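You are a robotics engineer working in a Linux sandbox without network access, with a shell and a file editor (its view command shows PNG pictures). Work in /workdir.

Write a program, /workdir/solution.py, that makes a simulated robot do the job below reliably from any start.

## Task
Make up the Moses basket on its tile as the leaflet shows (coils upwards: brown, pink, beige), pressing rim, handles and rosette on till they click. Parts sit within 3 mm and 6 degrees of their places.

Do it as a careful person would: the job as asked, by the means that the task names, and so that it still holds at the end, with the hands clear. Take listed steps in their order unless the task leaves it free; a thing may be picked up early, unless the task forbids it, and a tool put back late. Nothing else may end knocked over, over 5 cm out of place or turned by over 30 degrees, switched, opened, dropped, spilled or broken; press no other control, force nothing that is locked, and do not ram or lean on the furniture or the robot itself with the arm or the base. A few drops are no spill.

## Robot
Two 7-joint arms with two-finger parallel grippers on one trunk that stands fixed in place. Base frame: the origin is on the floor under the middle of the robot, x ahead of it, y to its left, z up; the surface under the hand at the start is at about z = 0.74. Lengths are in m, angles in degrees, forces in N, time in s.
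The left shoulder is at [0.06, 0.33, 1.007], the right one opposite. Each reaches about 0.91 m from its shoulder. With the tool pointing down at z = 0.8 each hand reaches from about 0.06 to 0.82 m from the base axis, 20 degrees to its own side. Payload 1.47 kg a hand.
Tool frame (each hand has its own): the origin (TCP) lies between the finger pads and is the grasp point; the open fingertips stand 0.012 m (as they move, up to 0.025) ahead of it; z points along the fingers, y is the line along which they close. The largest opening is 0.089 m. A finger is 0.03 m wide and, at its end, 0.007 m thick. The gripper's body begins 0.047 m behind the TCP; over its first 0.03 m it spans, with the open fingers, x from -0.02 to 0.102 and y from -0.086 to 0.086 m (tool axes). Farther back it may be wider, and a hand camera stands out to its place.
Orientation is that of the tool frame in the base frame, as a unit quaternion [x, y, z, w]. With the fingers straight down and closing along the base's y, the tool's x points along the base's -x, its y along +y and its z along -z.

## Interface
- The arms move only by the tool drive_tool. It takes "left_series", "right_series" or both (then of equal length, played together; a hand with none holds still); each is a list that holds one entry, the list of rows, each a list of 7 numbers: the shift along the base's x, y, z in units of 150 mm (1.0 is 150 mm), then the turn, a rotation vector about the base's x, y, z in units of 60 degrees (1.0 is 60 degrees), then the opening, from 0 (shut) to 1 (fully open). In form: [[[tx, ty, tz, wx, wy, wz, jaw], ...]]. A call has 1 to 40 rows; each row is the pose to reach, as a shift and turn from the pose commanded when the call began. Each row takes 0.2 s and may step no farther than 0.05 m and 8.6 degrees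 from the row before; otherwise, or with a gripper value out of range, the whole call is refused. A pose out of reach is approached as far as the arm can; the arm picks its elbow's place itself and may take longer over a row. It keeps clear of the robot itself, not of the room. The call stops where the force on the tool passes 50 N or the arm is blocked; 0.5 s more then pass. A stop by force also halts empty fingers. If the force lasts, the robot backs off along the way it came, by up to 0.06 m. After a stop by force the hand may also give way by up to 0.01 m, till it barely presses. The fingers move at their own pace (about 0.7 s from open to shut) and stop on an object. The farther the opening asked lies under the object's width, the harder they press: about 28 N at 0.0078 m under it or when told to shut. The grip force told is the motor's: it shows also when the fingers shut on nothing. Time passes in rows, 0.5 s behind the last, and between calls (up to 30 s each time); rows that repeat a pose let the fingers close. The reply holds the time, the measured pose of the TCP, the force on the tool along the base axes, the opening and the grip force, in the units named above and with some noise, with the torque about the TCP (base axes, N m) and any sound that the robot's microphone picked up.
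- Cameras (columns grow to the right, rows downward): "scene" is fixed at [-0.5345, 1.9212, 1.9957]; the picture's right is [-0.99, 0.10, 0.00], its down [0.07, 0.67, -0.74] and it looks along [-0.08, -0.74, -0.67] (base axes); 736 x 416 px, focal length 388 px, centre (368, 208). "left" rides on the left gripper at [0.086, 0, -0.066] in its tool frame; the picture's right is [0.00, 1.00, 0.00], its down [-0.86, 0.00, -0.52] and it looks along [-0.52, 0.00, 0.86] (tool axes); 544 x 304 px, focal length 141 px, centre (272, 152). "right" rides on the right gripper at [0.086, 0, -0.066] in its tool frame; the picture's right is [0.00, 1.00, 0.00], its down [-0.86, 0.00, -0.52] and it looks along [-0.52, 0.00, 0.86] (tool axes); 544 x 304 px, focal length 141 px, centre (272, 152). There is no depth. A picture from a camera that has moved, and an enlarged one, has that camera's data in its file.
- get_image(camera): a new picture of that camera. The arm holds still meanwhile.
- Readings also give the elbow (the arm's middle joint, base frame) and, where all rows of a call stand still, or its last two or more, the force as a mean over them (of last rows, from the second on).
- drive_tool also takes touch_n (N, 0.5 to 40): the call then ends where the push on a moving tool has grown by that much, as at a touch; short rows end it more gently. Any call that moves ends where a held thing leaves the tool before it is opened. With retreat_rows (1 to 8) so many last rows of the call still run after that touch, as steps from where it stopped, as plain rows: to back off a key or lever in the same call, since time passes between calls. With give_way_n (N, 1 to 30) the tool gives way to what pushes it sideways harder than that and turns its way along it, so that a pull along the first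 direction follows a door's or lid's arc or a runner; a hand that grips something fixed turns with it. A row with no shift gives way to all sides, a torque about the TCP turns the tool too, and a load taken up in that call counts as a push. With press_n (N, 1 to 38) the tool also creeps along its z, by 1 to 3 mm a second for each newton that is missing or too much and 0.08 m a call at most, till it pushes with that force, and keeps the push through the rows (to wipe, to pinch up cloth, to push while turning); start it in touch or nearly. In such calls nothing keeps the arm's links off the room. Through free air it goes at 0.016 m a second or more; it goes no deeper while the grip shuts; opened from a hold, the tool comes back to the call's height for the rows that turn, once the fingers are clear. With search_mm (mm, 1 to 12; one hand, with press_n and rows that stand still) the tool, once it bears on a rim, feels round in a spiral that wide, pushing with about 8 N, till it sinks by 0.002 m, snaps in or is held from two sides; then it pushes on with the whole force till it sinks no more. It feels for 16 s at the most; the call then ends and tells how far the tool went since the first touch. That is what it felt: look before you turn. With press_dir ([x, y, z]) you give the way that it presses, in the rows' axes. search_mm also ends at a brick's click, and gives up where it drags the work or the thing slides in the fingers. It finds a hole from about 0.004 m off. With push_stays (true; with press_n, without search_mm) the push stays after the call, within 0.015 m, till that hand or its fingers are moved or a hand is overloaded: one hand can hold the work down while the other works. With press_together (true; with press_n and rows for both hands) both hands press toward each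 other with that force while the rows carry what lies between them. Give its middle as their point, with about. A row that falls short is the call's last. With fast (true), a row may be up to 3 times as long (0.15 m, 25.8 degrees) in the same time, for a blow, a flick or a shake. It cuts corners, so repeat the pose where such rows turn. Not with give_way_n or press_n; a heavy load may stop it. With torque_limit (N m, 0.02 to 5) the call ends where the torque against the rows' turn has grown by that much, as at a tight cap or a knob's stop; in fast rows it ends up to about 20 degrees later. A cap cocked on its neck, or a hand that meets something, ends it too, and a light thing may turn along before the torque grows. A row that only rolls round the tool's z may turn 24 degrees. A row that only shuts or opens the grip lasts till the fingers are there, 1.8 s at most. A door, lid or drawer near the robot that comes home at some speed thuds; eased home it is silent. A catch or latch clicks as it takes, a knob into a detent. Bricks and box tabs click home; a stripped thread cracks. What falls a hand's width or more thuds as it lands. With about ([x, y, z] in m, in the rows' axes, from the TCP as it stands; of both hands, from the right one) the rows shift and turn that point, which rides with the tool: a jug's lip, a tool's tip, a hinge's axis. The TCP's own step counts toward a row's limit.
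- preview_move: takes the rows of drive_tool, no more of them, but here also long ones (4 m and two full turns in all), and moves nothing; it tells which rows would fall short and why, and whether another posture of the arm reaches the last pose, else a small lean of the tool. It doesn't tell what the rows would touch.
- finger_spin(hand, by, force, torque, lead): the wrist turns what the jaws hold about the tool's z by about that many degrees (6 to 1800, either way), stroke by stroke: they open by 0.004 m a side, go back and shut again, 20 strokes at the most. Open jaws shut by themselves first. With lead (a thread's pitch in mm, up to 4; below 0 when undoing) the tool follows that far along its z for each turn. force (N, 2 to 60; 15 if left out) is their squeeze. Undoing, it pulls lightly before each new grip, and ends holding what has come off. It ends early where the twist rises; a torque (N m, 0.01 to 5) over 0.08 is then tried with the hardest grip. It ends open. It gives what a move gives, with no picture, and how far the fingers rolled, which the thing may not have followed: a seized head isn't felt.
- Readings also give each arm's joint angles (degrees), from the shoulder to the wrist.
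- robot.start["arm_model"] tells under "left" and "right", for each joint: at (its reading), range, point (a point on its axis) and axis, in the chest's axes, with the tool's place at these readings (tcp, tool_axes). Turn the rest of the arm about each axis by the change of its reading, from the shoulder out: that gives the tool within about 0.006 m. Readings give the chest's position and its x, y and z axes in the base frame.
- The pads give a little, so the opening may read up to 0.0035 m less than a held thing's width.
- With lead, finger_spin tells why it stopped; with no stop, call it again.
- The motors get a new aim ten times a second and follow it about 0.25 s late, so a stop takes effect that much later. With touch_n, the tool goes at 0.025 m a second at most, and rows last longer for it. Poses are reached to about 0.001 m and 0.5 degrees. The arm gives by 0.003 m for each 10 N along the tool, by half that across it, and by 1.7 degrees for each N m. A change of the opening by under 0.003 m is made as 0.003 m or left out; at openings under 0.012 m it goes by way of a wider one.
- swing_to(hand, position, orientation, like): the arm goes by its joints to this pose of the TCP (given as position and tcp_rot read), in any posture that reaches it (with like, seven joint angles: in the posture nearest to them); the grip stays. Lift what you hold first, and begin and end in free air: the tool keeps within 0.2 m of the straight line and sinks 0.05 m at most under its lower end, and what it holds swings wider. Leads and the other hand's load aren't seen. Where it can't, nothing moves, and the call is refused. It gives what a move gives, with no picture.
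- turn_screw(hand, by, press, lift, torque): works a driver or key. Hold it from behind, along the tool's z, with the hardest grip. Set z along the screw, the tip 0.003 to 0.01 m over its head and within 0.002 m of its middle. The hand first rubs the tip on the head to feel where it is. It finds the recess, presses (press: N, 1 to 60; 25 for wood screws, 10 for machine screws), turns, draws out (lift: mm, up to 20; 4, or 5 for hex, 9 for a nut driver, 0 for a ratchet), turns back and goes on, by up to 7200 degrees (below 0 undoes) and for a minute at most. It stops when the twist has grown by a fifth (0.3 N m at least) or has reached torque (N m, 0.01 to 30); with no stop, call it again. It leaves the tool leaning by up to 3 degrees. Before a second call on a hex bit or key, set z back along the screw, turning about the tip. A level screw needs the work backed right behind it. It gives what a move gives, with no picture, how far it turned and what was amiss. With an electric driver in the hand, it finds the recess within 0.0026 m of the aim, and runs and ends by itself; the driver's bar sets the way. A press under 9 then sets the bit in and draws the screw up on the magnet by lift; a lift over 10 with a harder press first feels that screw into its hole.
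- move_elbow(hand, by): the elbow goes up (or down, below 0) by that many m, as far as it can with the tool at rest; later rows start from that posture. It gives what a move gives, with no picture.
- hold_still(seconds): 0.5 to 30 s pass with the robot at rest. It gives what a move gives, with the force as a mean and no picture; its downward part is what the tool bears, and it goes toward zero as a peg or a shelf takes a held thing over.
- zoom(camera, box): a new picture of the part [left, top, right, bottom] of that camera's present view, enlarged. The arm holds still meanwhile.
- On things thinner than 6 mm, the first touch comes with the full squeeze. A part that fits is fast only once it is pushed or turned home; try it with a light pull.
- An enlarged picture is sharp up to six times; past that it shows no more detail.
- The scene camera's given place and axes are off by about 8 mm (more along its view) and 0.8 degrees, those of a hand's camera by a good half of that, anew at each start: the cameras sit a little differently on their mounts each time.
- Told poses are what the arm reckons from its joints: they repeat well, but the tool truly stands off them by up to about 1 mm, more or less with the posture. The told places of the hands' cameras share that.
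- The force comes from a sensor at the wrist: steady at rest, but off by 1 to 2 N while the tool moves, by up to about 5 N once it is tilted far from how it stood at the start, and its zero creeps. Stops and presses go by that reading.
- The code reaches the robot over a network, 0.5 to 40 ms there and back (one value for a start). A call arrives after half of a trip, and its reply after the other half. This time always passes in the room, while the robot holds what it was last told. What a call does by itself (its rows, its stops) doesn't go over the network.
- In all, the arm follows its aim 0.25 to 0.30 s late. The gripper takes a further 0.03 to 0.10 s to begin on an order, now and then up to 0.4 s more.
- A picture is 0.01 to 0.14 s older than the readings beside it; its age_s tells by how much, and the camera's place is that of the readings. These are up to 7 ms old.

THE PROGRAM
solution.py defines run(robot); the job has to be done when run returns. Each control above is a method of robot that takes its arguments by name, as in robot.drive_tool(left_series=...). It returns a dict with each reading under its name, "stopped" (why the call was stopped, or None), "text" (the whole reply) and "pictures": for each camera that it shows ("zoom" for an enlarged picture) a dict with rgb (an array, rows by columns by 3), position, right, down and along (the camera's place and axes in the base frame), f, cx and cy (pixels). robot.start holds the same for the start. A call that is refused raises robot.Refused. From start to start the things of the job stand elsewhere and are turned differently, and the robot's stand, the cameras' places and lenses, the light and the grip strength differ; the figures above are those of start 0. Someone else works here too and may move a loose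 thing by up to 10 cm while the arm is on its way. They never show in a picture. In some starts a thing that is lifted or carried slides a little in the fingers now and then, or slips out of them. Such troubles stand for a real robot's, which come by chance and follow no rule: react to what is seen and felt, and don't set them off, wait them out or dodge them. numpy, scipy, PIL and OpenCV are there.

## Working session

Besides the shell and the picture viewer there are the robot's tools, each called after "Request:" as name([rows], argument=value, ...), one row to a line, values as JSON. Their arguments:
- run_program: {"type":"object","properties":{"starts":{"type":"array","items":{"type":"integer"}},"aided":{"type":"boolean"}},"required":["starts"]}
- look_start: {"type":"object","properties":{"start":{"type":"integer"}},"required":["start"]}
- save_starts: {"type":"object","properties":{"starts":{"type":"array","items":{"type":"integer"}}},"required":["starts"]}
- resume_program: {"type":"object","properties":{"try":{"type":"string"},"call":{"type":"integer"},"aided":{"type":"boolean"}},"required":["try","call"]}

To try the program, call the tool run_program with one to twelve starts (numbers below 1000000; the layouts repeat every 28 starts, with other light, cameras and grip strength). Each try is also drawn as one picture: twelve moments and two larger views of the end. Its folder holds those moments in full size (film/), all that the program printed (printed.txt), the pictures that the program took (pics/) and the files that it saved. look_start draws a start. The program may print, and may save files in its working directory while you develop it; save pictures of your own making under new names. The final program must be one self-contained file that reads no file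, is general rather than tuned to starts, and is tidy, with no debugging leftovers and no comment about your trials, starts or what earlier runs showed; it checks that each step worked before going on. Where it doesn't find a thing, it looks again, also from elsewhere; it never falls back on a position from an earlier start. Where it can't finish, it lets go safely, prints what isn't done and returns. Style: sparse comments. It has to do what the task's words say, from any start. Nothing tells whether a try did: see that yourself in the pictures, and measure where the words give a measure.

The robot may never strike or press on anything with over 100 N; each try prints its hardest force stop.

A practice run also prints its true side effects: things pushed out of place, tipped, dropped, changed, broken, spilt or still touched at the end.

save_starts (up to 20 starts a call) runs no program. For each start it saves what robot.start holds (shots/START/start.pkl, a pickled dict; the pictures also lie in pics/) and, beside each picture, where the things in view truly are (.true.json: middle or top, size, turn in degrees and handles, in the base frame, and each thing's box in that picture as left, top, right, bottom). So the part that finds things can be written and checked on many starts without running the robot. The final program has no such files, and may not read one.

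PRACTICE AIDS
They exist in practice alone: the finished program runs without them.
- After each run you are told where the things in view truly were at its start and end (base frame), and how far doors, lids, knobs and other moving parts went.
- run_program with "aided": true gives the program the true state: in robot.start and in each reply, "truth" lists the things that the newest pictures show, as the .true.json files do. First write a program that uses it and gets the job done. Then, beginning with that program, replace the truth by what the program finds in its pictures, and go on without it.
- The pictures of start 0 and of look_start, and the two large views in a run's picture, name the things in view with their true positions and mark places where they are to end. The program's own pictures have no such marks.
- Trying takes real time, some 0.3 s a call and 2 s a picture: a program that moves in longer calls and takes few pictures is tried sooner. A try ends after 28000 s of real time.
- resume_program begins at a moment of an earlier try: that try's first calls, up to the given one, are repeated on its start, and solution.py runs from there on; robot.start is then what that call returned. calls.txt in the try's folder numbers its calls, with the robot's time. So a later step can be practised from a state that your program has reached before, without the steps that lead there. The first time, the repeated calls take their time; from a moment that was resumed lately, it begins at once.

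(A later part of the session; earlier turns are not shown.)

```bash
cd /workdir; cat > lib0.py <<'E'
import numpy as np, cv2, pickle
from scipy.spatial.transform import Rotation as Rot
DOWN=Rot.from_quat([0,1,0,0])
def down(yaw=0,pitch=0):
    return Rot.from_euler('z',yaw,degrees=True)*Rot.from_euler('y',-pitch,degrees=True)*DOWN
class Arm:
    def __init__(s,robot,side):
        s.r=robot;s.side=side
        s.p=np.array(robot.start[side+'_position']);s.R=Rot.from_quat(robot.start[side+'_tcp_rot']);s.jaw=1.0
    def rows(s,p,R,jaw,step=0.045,ang=8):
        d=p-s.p;w=(R*s.R.inv()).as_rotvec(degrees=True)
        n=max(1,int(np.ceil(max(np.linalg.norm(d)/step,np.linalg.norm(w)/ang))))
        return [[*(d*k/n/0.15),*(w*k/n/60),jaw] for k in range(1,n+1)]
    def go(s,p=None,R=None,jaw=None,step=0.045,hold=0,**kw):
        p=s.p if p is None else np.array(p,float);R=s.R if R is None else R;jaw=s.jaw if jaw is None else jaw
        rows=s.rows(p,R,jaw,step);rows+=[rows[-1]]*hold
        rows=[[float(v) for v in r] for r in rows]
        o=s.r.drive_tool(**{s.side+'_series':[rows]},**kw)
        s.p,s.R,s.jaw=p,R,jaw
        if o['stopped'] or np.linalg.norm(np.array(o[s.side+'_position'])-p)>0.004:
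            print('stopped',o['stopped'],p,o[s.side+'_position'])
            s.p=np.array(o[s.side+'_position']);s.R=Rot.from_quat(o[s.side+'_tcp_rot'])
        s.last=o
        return o
def proj(c,P):
    d=np.asarray(P)-c['position'];z=d@c['along']
    return np.stack([c['cx']+c['f']*(d@c['right'])/z,c['cy']+c['f']*(d@c['down'])/z],-1)
def save(name,pic):
    cv2.imwrite(name+'.png',pic['rgb'][:,:,::-1])
E
cat lib0.py > solution.py; cat >> solution.py <<'E'
def run(robot):
    R=Arm(robot,'right');L=Arm(robot,'left')
    print(robot.start['truth'])
    L.go([0.35,0.4,1.05])
    o=R.go([0.68,-0.13,0.98],down(0,25))
    print(o['text'], o.keys())
    o=robot.get_image(camera='right');print(o['text'],o['pictures'].keys())
    o=robot.zoom(camera='right',box=[136,20,408,220]);print(o['text'],{k:(v.shape if k=='rgb' else v) for k,v in o['pictures']['zoom'].items()})
    for b in ([180,30,280,130],[260,30,360,130],[180,110,280,210],[260,110,360,210]):
        o=robot.zoom(camera='right',box=b);print(o['text'],{k:(v.shape if k=='rgb' else v) for k,v in o['pictures']['zoom'].items()})
    o=robot.zoom(camera='scene',box=[30,80,150,180]);print(o['text'],{k:(v.shape if k=='rgb' else v) for k,v in o['pictures']['zoom'].items()})
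E
```

```text
(no output)
```

Request:
run_program(starts=[0], aided=true)

```text
start 0: the program ran to its end; ended at 5 s after 9 calls; force stops 0; side effects: none; picture: runs/004_start0/film.png
truly, at the start (base frame, m): hessian lining middle [0.446, 0.109, 0.765], turned -47.0 degrees; brown twine coil middle [0.484, -0.508, 0.75], turned 140.0 degrees; pink twine coil middle [0.614, 0.074, 0.753], turned 75.0 degrees; beige twine coil middle [0.62, -0.305, 0.753], turned -90.0 degrees; oval mattress middle [0.73, 0.018, 0.758], turned 96.0 degrees; tiny pillow middle [0.63, 0.17, 0.754], turned -70.0 degrees; gingham quilt middle [0.715, -0.332, 0.753], turned 136.0 degrees; gingham hood middle [0.633, -0.507, 0.765], turned 90.0 degrees; pinned rim middle [0.689, -0.08, 0.756], turned -179.0 degrees; twine handle middle [0.404, -0.081, 0.743], turned -174.0 degrees; twine handle middle [0.533, -0.283, 0.752], turned 96.0 degrees; small marble tile middle [0.55, -0.13, 0.756], turned -90.0 degrees; green project board middle [0.635, -0.13, 0.747], turned -90.0 degrees
truly, at the end (base frame, m): hessian lining middle [0.446, 0.109, 0.765], turned -47.0 degrees; brown twine coil middle [0.484, -0.508, 0.75], turned 140.0 degrees; pink twine coil middle [0.614, 0.074, 0.753], turned 75.0 degrees; beige twine coil middle [0.62, -0.305, 0.753], turned -90.0 degrees; oval mattress middle [0.73, 0.018, 0.758], turned 96.0 degrees; tiny pillow middle [0.63, 0.17, 0.754], turned -70.0 degrees; gingham quilt middle [0.715, -0.332, 0.753], turned 136.0 degrees; gingham hood middle [0.633, -0.507, 0.765], turned 90.0 degrees; pinned rim middle [0.689, -0.08, 0.756], turned -179.0 degrees; twine handle middle [0.404, -0.081, 0.743], turned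 -174.0 degrees; twine handle middle [0.533, -0.283, 0.752], turned 96.0 degrees; ribbon rosette middle [0.695, 0.181, 0.755], turned -104.0 degrees; green project board middle [0.635, -0.13, 0.747], turned -90.0 degrees; small marble tile middle [0.55, -0.13, 0.756], turned -90.0 degrees; moses leaflet middle [0.907, -0.147, 0.873], turned -89.0 degrees
, 171.2]
right_elbow: [0.159, -0.129, 1.203]
right joints allow a turn about the tool's z of: [10.0, -360.0]
chest position: [0.0001, -0.0002, 1.007]
chest axes: [[1.0, 0.0, 0.0], [0.0, 1.0, 0.0], [0.0, 0.0, 1.0]] dict_keys(['stopped', 'text', 'clock', 'left_position', 'left_tcp_rot', 'left_contact_force', 'left_ft_torque', 'left_opening', 'left_grasp_force', 'left_joint angles', 'left_elbow', 'right_position', 'right_tcp_rot', 'right_contact_force', 'right_ft_torque', 'right_opening', 'right_grasp_force', 'right_joint angles', 'right_elbow', "right joints allow a turn about the tool's z of", 'chest position', 'chest axes', 'truth', 'pictures'])
taken dict_keys(['right'])
1.52 times; it has an f, cx and cy of its own {'position': array([ 0.5739, -0.1294,  1.0037]), 'right': array([ 0.0013,  1.    , -0.0033]), 'down': array([0.5598, 0.002 , 0.8287]), 'along': array([ 0.8287, -0.0029, -0.5598]), 'f': 213.7, 'cx': 272.0, 'cy': 200.6, 'age_s': 0.073, 'rgb': (304, 544, 3)}
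3.04 times; it has an f, cx and cy of its own {'position': array([ 0.5739, -0.1294,  1.0036]), 'right': array([ 0.001 ,  1.    , -0.0032]), 'down': array([0.5596, 0.0021, 0.8288]), 'along': array([ 0.8288, -0.0026, -0.5596]), 'f': 427.4, 'cx': 399.7, 'cy': 370.9, 'age_s': 0.093, 'rgb': (304, 544, 3)}
3.04 times; it has an f, cx and cy of its own {'position': array([ 0.5739, -0.1294,  1.0036]), 'right': array([ 0.001 ,  1.    , -0.0032]), 'down': array([0.5596, 0.0021, 0.8288]), 'along': array([ 0.8288, -0.0026, -0.5596]), 'f': 427.4, 'cx': 156.5, 'cy': 370.9, 'age_s': 0.093, 'rgb': (304, 544, 3)}
3.04 times; it has an f, cx and cy of its own {'position': array([ 0.5739, -0.1293,  1.0035]), 'right': array([ 7.0e-04,  1.0e+00, -3.1e-03]), 'down': array([0.5595, 0.0022, 0.8289]), 'along': array([ 0.8289, -0.0023, -0.5595]), 'f': 427.4, 'cx': 399.7, 'cy': 127.7, 'age_s': 0.08, 'rgb': (304, 544, 3)}
3.04 times; it has an f, cx and cy of its own {'position': array([ 0.5738, -0.1292,  1.0035]), 'right': array([ 3.e-04,  1.e+00, -3.e-03]), 'down': array([0.5593, 0.0023, 0.829 ]), 'along': array([ 0.829 , -0.002 , -0.5593]), 'f': 427.4, 'cx': 156.5, 'cy': 127.7, 'age_s': 0.066, 'rgb': (304, 544, 3)}
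4.16 times; it has an f, cx and cy of its own {'position': array([-0.5345,  1.9212,  1.9957]), 'right': array([-0.9946,  0.1037,  0.    ]), 'down': array([ 0.0695,  0.667 , -0.7418]), 'along': array([-0.0769, -0.7378, -0.6706]), 'f': 1613.9, 'cx': 1524.5, 'cy': 532.5, 'age_s': 0.078, 'rgb': (416, 736, 3)}
```

```bash
cd /workdir; ls -R runs/004_start0; cat runs/004_start0/calls.txt; head -c 5000 runs/004_start0/printed.txt | tail -c 2000
```

```text
runs/004_start0:
calls.txt
film
film.png
pics
printed.txt
solution.py

runs/004_start0/film:
00_0s.png
01_0s.png
02_0s.png
03_0s.png
04_0s.png
05_0s.png
06_5s.png
07_5s.png
08_5s.png
09_5s.png
10_5s.png
11_5s.png

runs/004_start0/pics:
000_left.json
000_left.png
000_right.json
000_right.png
000_scene.json
000_scene.png
003_right.json
003_right.png
004_zoom.json
004_zoom.png
005_zoom.json
005_zoom.png
006_zoom.json
006_zoom.png
007_zoom.json
007_zoom.png
008_zoom.json
008_zoom.png
009_zoom.json
009_zoom.png
1 2.8 s drive_tool
2 4.8 s drive_tool
3 4.8 s get_image
4 4.8 s zoom
5 4.8 s zoom
6 4.8 s zoom
7 4.8 s zoom
8 4.9 s zoom
9 4.9 s zoom
asp_force', 'right_joint angles', 'right_elbow', "right joints allow a turn about the tool's z of", 'chest position', 'chest axes', 'truth', 'pictures'])
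taken dict_keys(['right'])
1.52 times; it has an f, cx and cy of its own {'position': array([ 0.5739, -0.1294,  1.0037]), 'right': array([ 0.0013,  1.    , -0.0033]), 'down': array([0.5598, 0.002 , 0.8287]), 'along': array([ 0.8287, -0.0029, -0.5598]), 'f': 213.7, 'cx': 272.0, 'cy': 200.6, 'age_s': 0.073, 'rgb': (304, 544, 3)}
3.04 times; it has an f, cx and cy of its own {'position': array([ 0.5739, -0.1294,  1.0036]), 'right': array([ 0.001 ,  1.    , -0.0032]), 'down': array([0.5596, 0.0021, 0.8288]), 'along': array([ 0.8288, -0.0026, -0.5596]), 'f': 427.4, 'cx': 399.7, 'cy': 370.9, 'age_s': 0.093, 'rgb': (304, 544, 3)}
3.04 times; it has an f, cx and cy of its own {'position': array([ 0.5739, -0.1294,  1.0036]), 'right': array([ 0.001 ,  1.    , -0.0032]), 'down': array([0.5596, 0.0021, 0.8288]), 'along': array([ 0.8288, -0.0026, -0.5596]), 'f': 427.4, 'cx': 156.5, 'cy': 370.9, 'age_s': 0.093, 'rgb': (304, 544, 3)}
3.04 times; it has an f, cx and cy of its own {'position': array([ 0.5739, -0.1293,  1.0035]), 'right': array([ 7.0e-04,  1.0e+00, -3.1e-03]), 'down': array([0.5595, 0.0022, 0.8289]), 'along': array([ 0.8289, -0.0023, -0.5595]), 'f': 427.4, 'cx': 399.7, 'cy': 127.7, 'age_s': 0.08, 'rgb': (304, 544, 3)}
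3.04 times; it has an f, cx and cy of its own {'position': array([ 0.5738, -0.1292,  1.0035]), 'right': array([ 3.e-04,  1.e+00, -3.e-03]), 'down': array([0.5593, 0.0023, 0.829 ]), 'along': array([ 0.829 , -0.002 , -0.5593]), 'f': 427.4, 'cx': 156.5, 'cy': 127.7, 'age_s': 0.066, 'rgb': (304, 544, 3)}
4.16 times; it has an f, cx and cy of its own {'position': array([-0.5345,  1.9212,  1.9957]), 'right': array([-0.9946,  0.1037,  0.    ]), 'down': array([ 0.0695,  0.667 , -0.7418]), 'along': array([-0.0769, -0.7378, -0.6706]), 'f': 1613.9, 'cx': 1524.5, 'cy': 532.5, 'age_s': 0.078, 'rgb': (416, 736, 3)}
```

View /workdir/runs/004_start0/film.png

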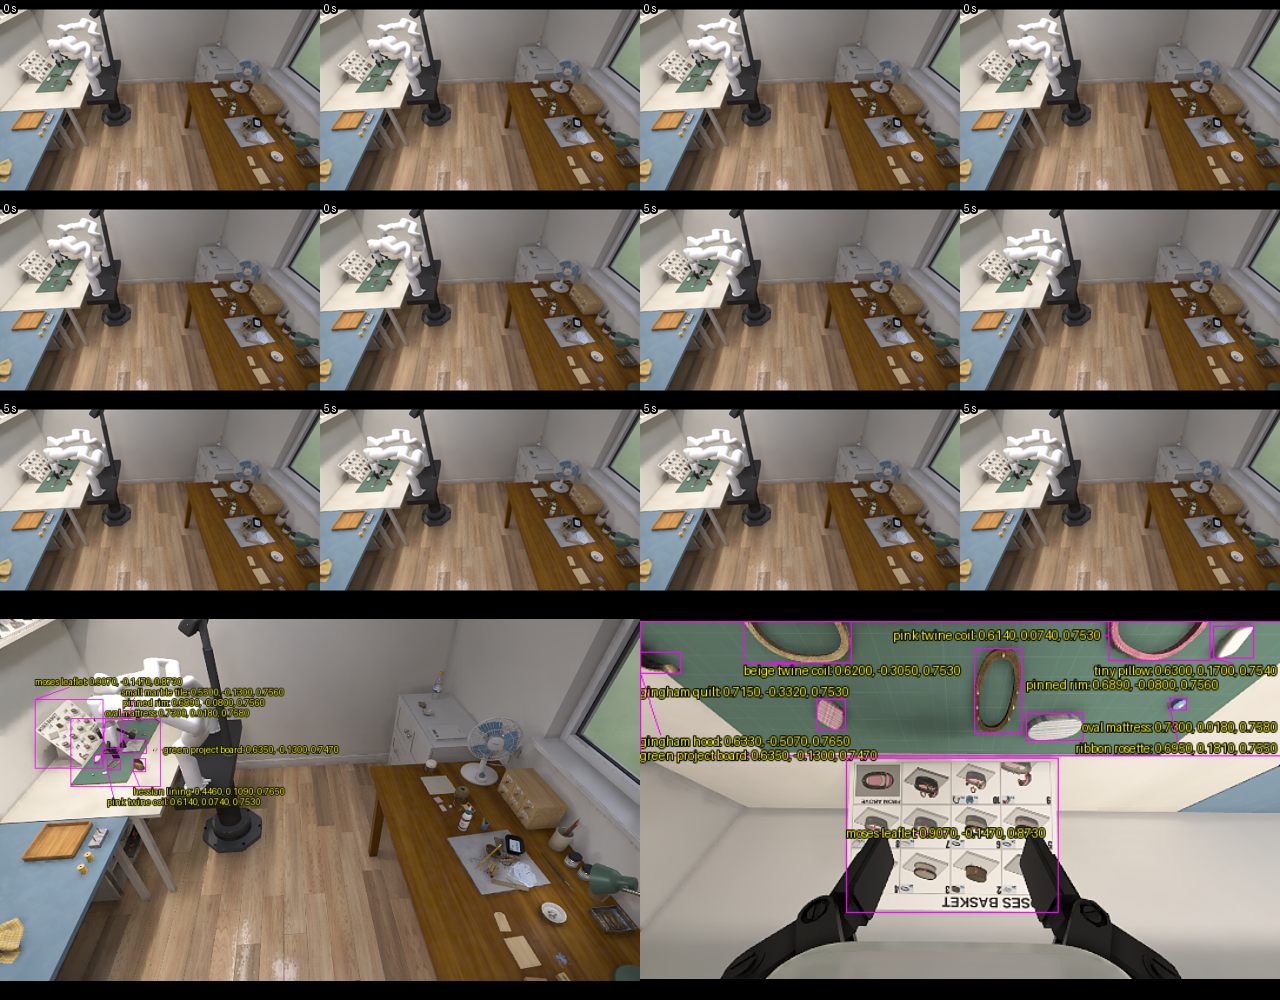

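```bash
cd /workdir; cat lib0.py > solution.py; cat >> solution.py <<'E'
def zoom_at(robot,side,cam,P,k=6):
    u,v=proj(cam,P);w,h=544/k/2,304/k/2
    u=min(max(u,w),544-w);v=min(max(v,h),304-h)
    return robot.zoom(camera=side,box=[float(u-w),float(v-h),float(u+w),float(v+h)])['pictures']['zoom']
def run(robot):
    R=Arm(robot,'right');L=Arm(robot,'left')
    L.go([0.35,0.45,1.05])
    o=R.go([0.70,-0.147,1.05],down(0,35))
    o=R.go([0.77,-0.147,1.02],down(0,40),hold=3)
    o=robot.get_image(camera='right');cam=o['pictures']['right']
    print([t for t in o['truth'] if 'leaf' in t['name']])
    out=[]
    t=[t for t in o['truth'] if 'leaf' in t['name']][0]
    l,tp,r,b=t['box']
    for v in np.arange(tp+22,b+10,44):
        for u in np.arange(l+40,r+20,80):
            out.append(robot.zoom(camera='right',box=[float(u-45.3),float(v-25.3),float(u+45.3),float(v+25.3)])['pictures']['zoom'])
    pickle.dump((cam,out),open('leaf.pkl','wb'))
E
```

```text
(no output)
```

Request:
run_program(starts=[0], aided=true)

```text
start 0: the program crashed; ended at 7 s after 4 calls; force stops 0; side effects: none; picture: runs/005_start0/film.png
truly, at the start (base frame, m): hessian lining middle [0.446, 0.109, 0.765], turned -47.0 degrees; brown twine coil middle [0.484, -0.508, 0.75], turned 140.0 degrees; pink twine coil middle [0.614, 0.074, 0.753], turned 75.0 degrees; beige twine coil middle [0.62, -0.305, 0.753], turned -90.0 degrees; oval mattress middle [0.73, 0.018, 0.758], turned 96.0 degrees; tiny pillow middle [0.63, 0.17, 0.754], turned -70.0 degrees; gingham quilt middle [0.715, -0.332, 0.753], turned 136.0 degrees; gingham hood middle [0.633, -0.507, 0.765], turned 90.0 degrees; pinned rim middle [0.689, -0.08, 0.756], turned -179.0 degrees; twine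 handle middle [0.404, -0.081, 0.743], turned -174.0 degrees; twine handle middle [0.533, -0.283, 0.752], turned 96.0 degrees; small marble tile middle [0.55, -0.13, 0.756], turned -90.0 degrees; green project board middle [0.635, -0.13, 0.747], turned -90.0 degrees
truly, at the end (base frame, m): hessian lining middle [0.446, 0.109, 0.765], turned -47.0 degrees; brown twine coil middle [0.484, -0.508, 0.75], turned 140.0 degrees; pink twine coil middle [0.614, 0.074, 0.753], turned 75.0 degrees; beige twine coil middle [0.62, -0.305, 0.753], turned -90.0 degrees; oval mattress middle [0.73, 0.018, 0.758], turned 96.0 degrees; tiny pillow middle [0.63, 0.17, 0.754], turned -70.0 degrees; gingham quilt middle [0.715, -0.332, 0.753], turned 136.0 degrees; gingham hood middle [0.633, -0.507, 0.765], turned 90.0 degrees; pinned rim middle [0.689, -0.08, 0.756], turned -179.0 degrees; twine handle middle [0.404, -0.081, 0.743], turned -174.0 degrees; twine handle middle [0.533, -0.283, 0.752], turned 96.0 degrees; moses leaflet middle [0.907, -0.147, 0.873], turned -89.0 degrees; green project board middle [0.635, -0.13, 0.747], turned -90.0 degrees; small marble tile middle [0.55, -0.13, 0.756], turned -90.0 degrees
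[{'name': 'moses leaflet', 'centre': [0.907, -0.147, 0.873], 'size': [0.42, 0.193, 0.265], 'yaw': -89.0, 'tilt': 0, 'foot_top_z': [0.74, 1.005]}]
Traceback (most recent call last):
  File "solution.py", line 43, in run
    l,tp,r,b=t['box']
             ~^^^^^^^
KeyError: 'box'
```

```bash
cd /workdir; cat lib0.py > solution.py; cat >> solution.py <<'E'
def zoom_at(robot,side,cam,P,k=6):
    u,v=proj(cam,P);w,h=544/k/2,304/k/2
    u=min(max(u,w),544-w);v=min(max(v,h),304-h)
    return robot.zoom(camera=side,box=[float(u-w),float(v-h),float(u+w),float(v+h)])['pictures']['zoom']
def run(robot):
    R=Arm(robot,'right');L=Arm(robot,'left')
    L.go([0.35,0.45,1.05])
    o=R.go([0.70,-0.147,1.05],down(0,35))
    out=[]
    for j,(x,z) in enumerate([(0.94,0.93),(0.895,0.855),(0.85,0.78)]):
      for i,y in enumerate([0.0,-0.098,-0.196,-0.294]):
        o=R.go([x-0.105,y,z+0.15],down(0,35),hold=2)
        cam=robot.get_image(camera='right')['pictures']['right']
        out.append((cam,zoom_at(robot,'right',cam,[x,y,z],3.2)))
    pickle.dump(out,open('leaf.pkl','wb'))
E
```

```text
(no output)
```

Request:
run_program(starts=[0], aided=true)

```text
start 0: the program ran to its end; ended at 24 s after 38 calls; force stops 0; side effects: none; picture: runs/006_start0/film.png
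truly, at the start (base frame, m): hessian lining middle [0.446, 0.109, 0.765], turned -47.0 degrees; brown twine coil middle [0.484, -0.508, 0.75], turned 140.0 degrees; pink twine coil middle [0.614, 0.074, 0.753], turned 75.0 degrees; beige twine coil middle [0.62, -0.305, 0.753], turned -90.0 degrees; oval mattress middle [0.73, 0.018, 0.758], turned 96.0 degrees; tiny pillow middle [0.63, 0.17, 0.754], turned -70.0 degrees; gingham quilt middle [0.715, -0.332, 0.753], turned 136.0 degrees; gingham hood middle [0.633, -0.507, 0.765], turned 90.0 degrees; pinned rim middle [0.689, -0.08, 0.756], turned -179.0 degrees; twine handle middle [0.404, -0.081, 0.743], turned -174.0 degrees; twine handle middle [0.533, -0.283, 0.752], turned 96.0 degrees; small marble tile middle [0.55, -0.13, 0.756], turned -90.0 degrees; green project board middle [0.635, -0.13, 0.747], turned -90.0 degrees
truly, at the end (base frame, m): hessian lining middle [0.446, 0.109, 0.765], turned -47.0 degrees; brown twine coil middle [0.484, -0.508, 0.75], turned 140.0 degrees; pink twine coil middle [0.614, 0.074, 0.753], turned 75.0 degrees; beige twine coil middle [0.62, -0.305, 0.753], turned -90.0 degrees; oval mattress middle [0.73, 0.018, 0.758], turned 96.0 degrees; tiny pillow middle [0.63, 0.17, 0.754], turned -70.0 degrees; gingham quilt middle [0.715, -0.332, 0.753], turned 136.0 degrees; gingham hood middle [0.633, -0.507, 0.765], turned 90.0 degrees; pinned rim middle [0.689, -0.08, 0.756], turned -179.0 degrees; twine handle middle [0.404, -0.081, 0.743], turned -174.0 degrees; twine handle middle [0.533, -0.283, 0.752], turned 96.0 degrees; moses leaflet middle [0.907, -0.147, 0.873], turned -89.0 degrees; green project board middle [0.635, -0.13, 0.747], turned -90.0 degrees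; small marble tile middle [0.55, -0.13, 0.756], turned -90.0 degrees
stopped None [0.835 0.    1.08 ] [0.7712, -0.0688, 1.065]
stopped None [ 0.835 -0.098  1.08 ] [0.7748, -0.0692, 1.0661]
stopped None [0.79  0.    1.005] [0.8027, -0.0829, 1.026]
stopped None [0.745 0.    0.93 ] [0.7479, -0.0237, 0.9364]
```

```bash
cd /workdir; python3 -c "
import pickle,cv2,numpy as np
o=pickle.load(open('runs/006_start0/leaf.pkl','rb'))
ims=[z['rgb'][::-1,::-1,::-1] for c,z in o]
for j in range(3):
    cv2.imwrite(f'pics/leaf{j}.png',np.vstack([np.hstack(ims[4*j:4*j+2]),np.hstack(ims[4*j+2:4*j+4])]))
"; ls runs/006_start0
```

```text
calls.txt
film
film.png
leaf.pkl
pics
printed.txt
solution.py
```

View /workdir/pics/leaf0.png

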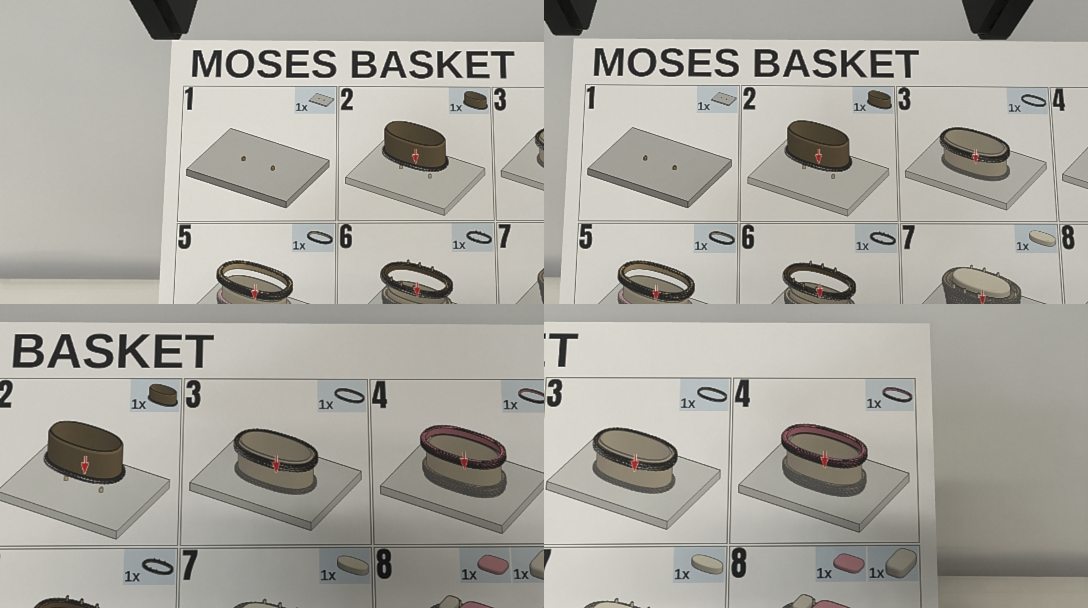

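View /workdir/pics/leaf1.png

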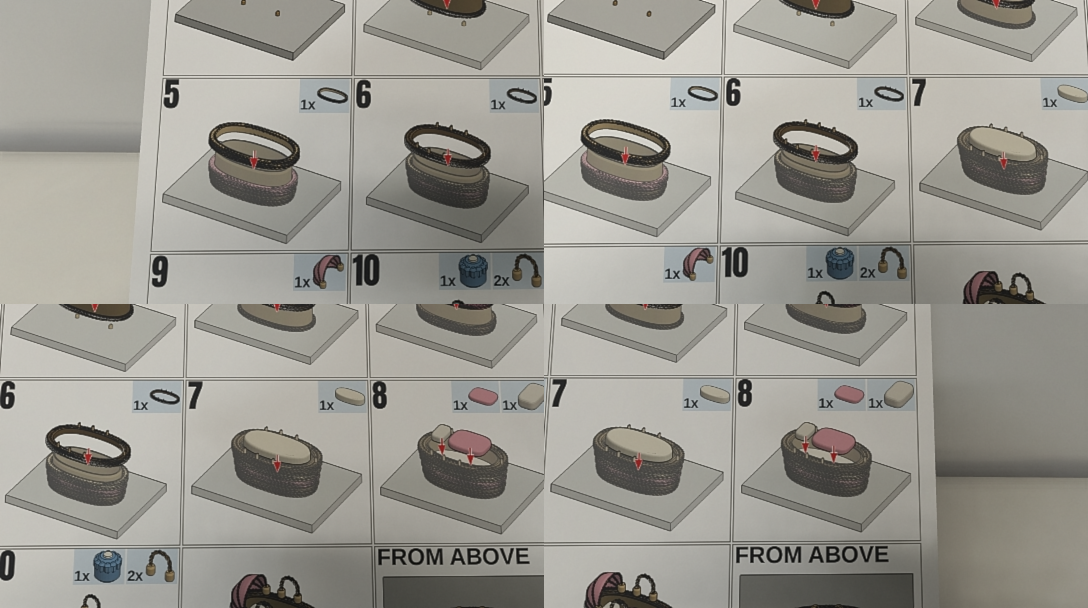

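View /workdir/pics/leaf2.png

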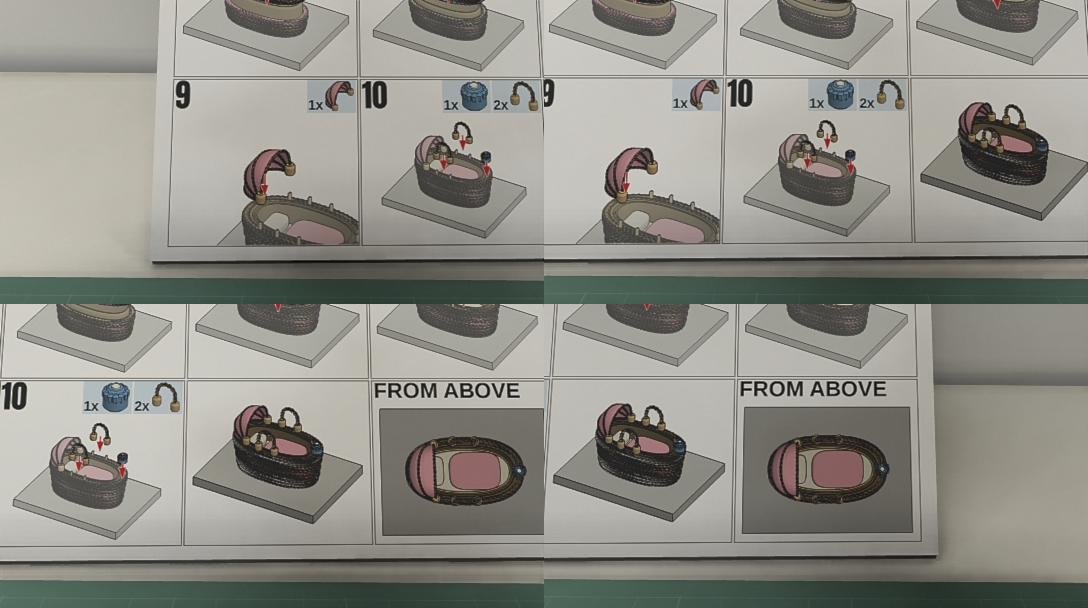

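```bash
cd /workdir; cat >> lib0.py <<'E'
def zoom_at(robot,side,cam,P,k=6):
    u,v=proj(cam,P);w,h=544/k/2,304/k/2
    u=min(max(u,w),544-w);v=min(max(v,h),304-h)
    return robot.zoom(camera=side,box=[float(u-w),float(v-h),float(u+w),float(v+h)])['pictures']['zoom']
E
cat lib0.py > solution.py; cat >> solution.py <<'E'
def run(robot):
    R=Arm(robot,'right');L=Arm(robot,'left')
    L.go([0.35,0.45,1.05])
    o=R.go([0.70,-0.147,1.0],down(0,35))
    out={}
    x,z=0.85,0.78
    for i,y in enumerate([-0.098,-0.196,-0.294]):
        o=R.go([x-0.08,y,z+0.11],down(0,30),hold=2)
        cam=robot.get_image(camera='right')['pictures']['right']
        out['leaf%d'%i]=zoom_at(robot,'right',cam,[x-0.003,y,z-0.005],5)
    R.go([0.7,-0.294,0.95],down(0,0))
    T={'tile':(0.55,-0.13,0.764),'rim':(0.689,-0.08,0.756),'beige':(0.62,-0.305,0.753),'quilt':(0.715,-0.332,0.753),'hood':(0.633,-0.507,0.765),'brown':(0.484,-0.508,0.75),'h1':(0.533,-0.283,0.752),'h2':(0.404,-0.081,0.743)}
    TL={'lining':(0.446,0.109,0.765),'pink':(0.614,0.074,0.753),'matt':(0.73,0.018,0.758),'ros':(0.695,0.181,0.755),'pillow':(0.63,0.17,0.754)}
    for A,TT in ((R,T),(L,TL)):
      for n,P in TT.items():
        k=6 if n in('quilt','hood','h1','h2','ros','pillow') else 3
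        P=np.array(P)
        for j,(dx,h,pitch) in enumerate([(0.07,0.07,0),(-0.02,0.05,0),(-0.06,0.045,20)]):
            A.go([P[0]+dx,P[1],max(P[2]+h,0.82 if n!='lining' else 0.83)],down(0,pitch),hold=2)
            cam=robot.get_image(camera=A.side)['pictures'][A.side]
            out[n+str(j)]=zoom_at(robot,A.side,cam,P,k)
        A.go([A.p[0],A.p[1],0.86],down())
      A.go([0.35,0.45*(1 if A is L else -1),1.0],down())
    pickle.dump(out,open('parts.pkl','wb'))
E
```

```text
(no output)
```

Request:
run_program(starts=[0], aided=true)

```text
start 0: the program ran to its end; ended at 103 s after 144 calls; force stops 0; side effects: none; picture: runs/007_start0/film.png
truly, at the start (base frame, m): hessian lining middle [0.446, 0.109, 0.765], turned -47.0 degrees; brown twine coil middle [0.484, -0.508, 0.75], turned 140.0 degrees; pink twine coil middle [0.614, 0.074, 0.753], turned 75.0 degrees; beige twine coil middle [0.62, -0.305, 0.753], turned -90.0 degrees; oval mattress middle [0.73, 0.018, 0.758], turned 96.0 degrees; tiny pillow middle [0.63, 0.17, 0.754], turned -70.0 degrees; gingham quilt middle [0.715, -0.332, 0.753], turned 136.0 degrees; gingham hood middle [0.633, -0.507, 0.765], turned 90.0 degrees; pinned rim middle [0.689, -0.08, 0.756], turned -179.0 degrees; twine handle middle [0.404, -0.081, 0.743], turned -174.0 degrees; twine handle middle [0.533, -0.283, 0.752], turned 96.0 degrees; small marble tile middle [0.55, -0.13, 0.756], turned -90.0 degrees; green project board middle [0.635, -0.13, 0.747], turned -90.0 degrees
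truly, at the end (base frame, m): hessian lining middle [0.446, 0.109, 0.765], turned -47.0 degrees; brown twine coil middle [0.484, -0.508, 0.75], turned 140.0 degrees; pink twine coil middle [0.614, 0.074, 0.753], turned 75.0 degrees; beige twine coil middle [0.62, -0.305, 0.753], turned -90.0 degrees; oval mattress middle [0.73, 0.018, 0.758], turned 96.0 degrees; tiny pillow middle [0.63, 0.17, 0.754], turned -70.0 degrees; gingham quilt middle [0.715, -0.332, 0.753], turned 136.0 degrees; gingham hood middle [0.633, -0.507, 0.765], turned 90.0 degrees; pinned rim middle [0.689, -0.08, 0.756], turned -179.0 degrees; twine handle middle [0.404, -0.081, 0.743], turned -174.0 degrees; twine handle middle [0.533, -0.283, 0.752], turned 96.0 degrees; ribbon rosette middle [0.695, 0.181, 0.755], turned -104.0 degrees; small marble tile middle [0.55, -0.13, 0.756], turned -90.0 degrees
stopped None [ 0.759 -0.08   0.826] [0.7034, -0.0904, 0.833]
stopped None [ 0.344 -0.081  0.82 ] [0.353, -0.0809, 0.8201]
stopped None [0.8   0.018 0.828] [0.7173, 0.0366, 0.8382]
```

```bash
cd /workdir; python3 -c "
import pickle,cv2,numpy as np
o=pickle.load(open('runs/007_start0/parts.pkl','rb'))
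def row(n): return np.hstack([o[n+str(j)]['rgb'][::-1,::-1,::-1] for j in range(3)])
cv2.imwrite('pics/a0.png',cv2.resize(np.vstack([o['leaf'+str(j)]['rgb'][::-1,::-1,::-1] for j in range(3)]),None,fx=1.6,fy=1.6,interpolation=cv2.INTER_CUBIC))
for i,ns in enumerate([('tile','rim','beige'),('quilt','hood','brown'),('h1','h2','lining'),('pink','matt','ros','pillow')]):
    cv2.imwrite(f'pics/a{i+1}.png',np.vstack([row(n) for n in ns]))
"
```

```text
(no output)
```

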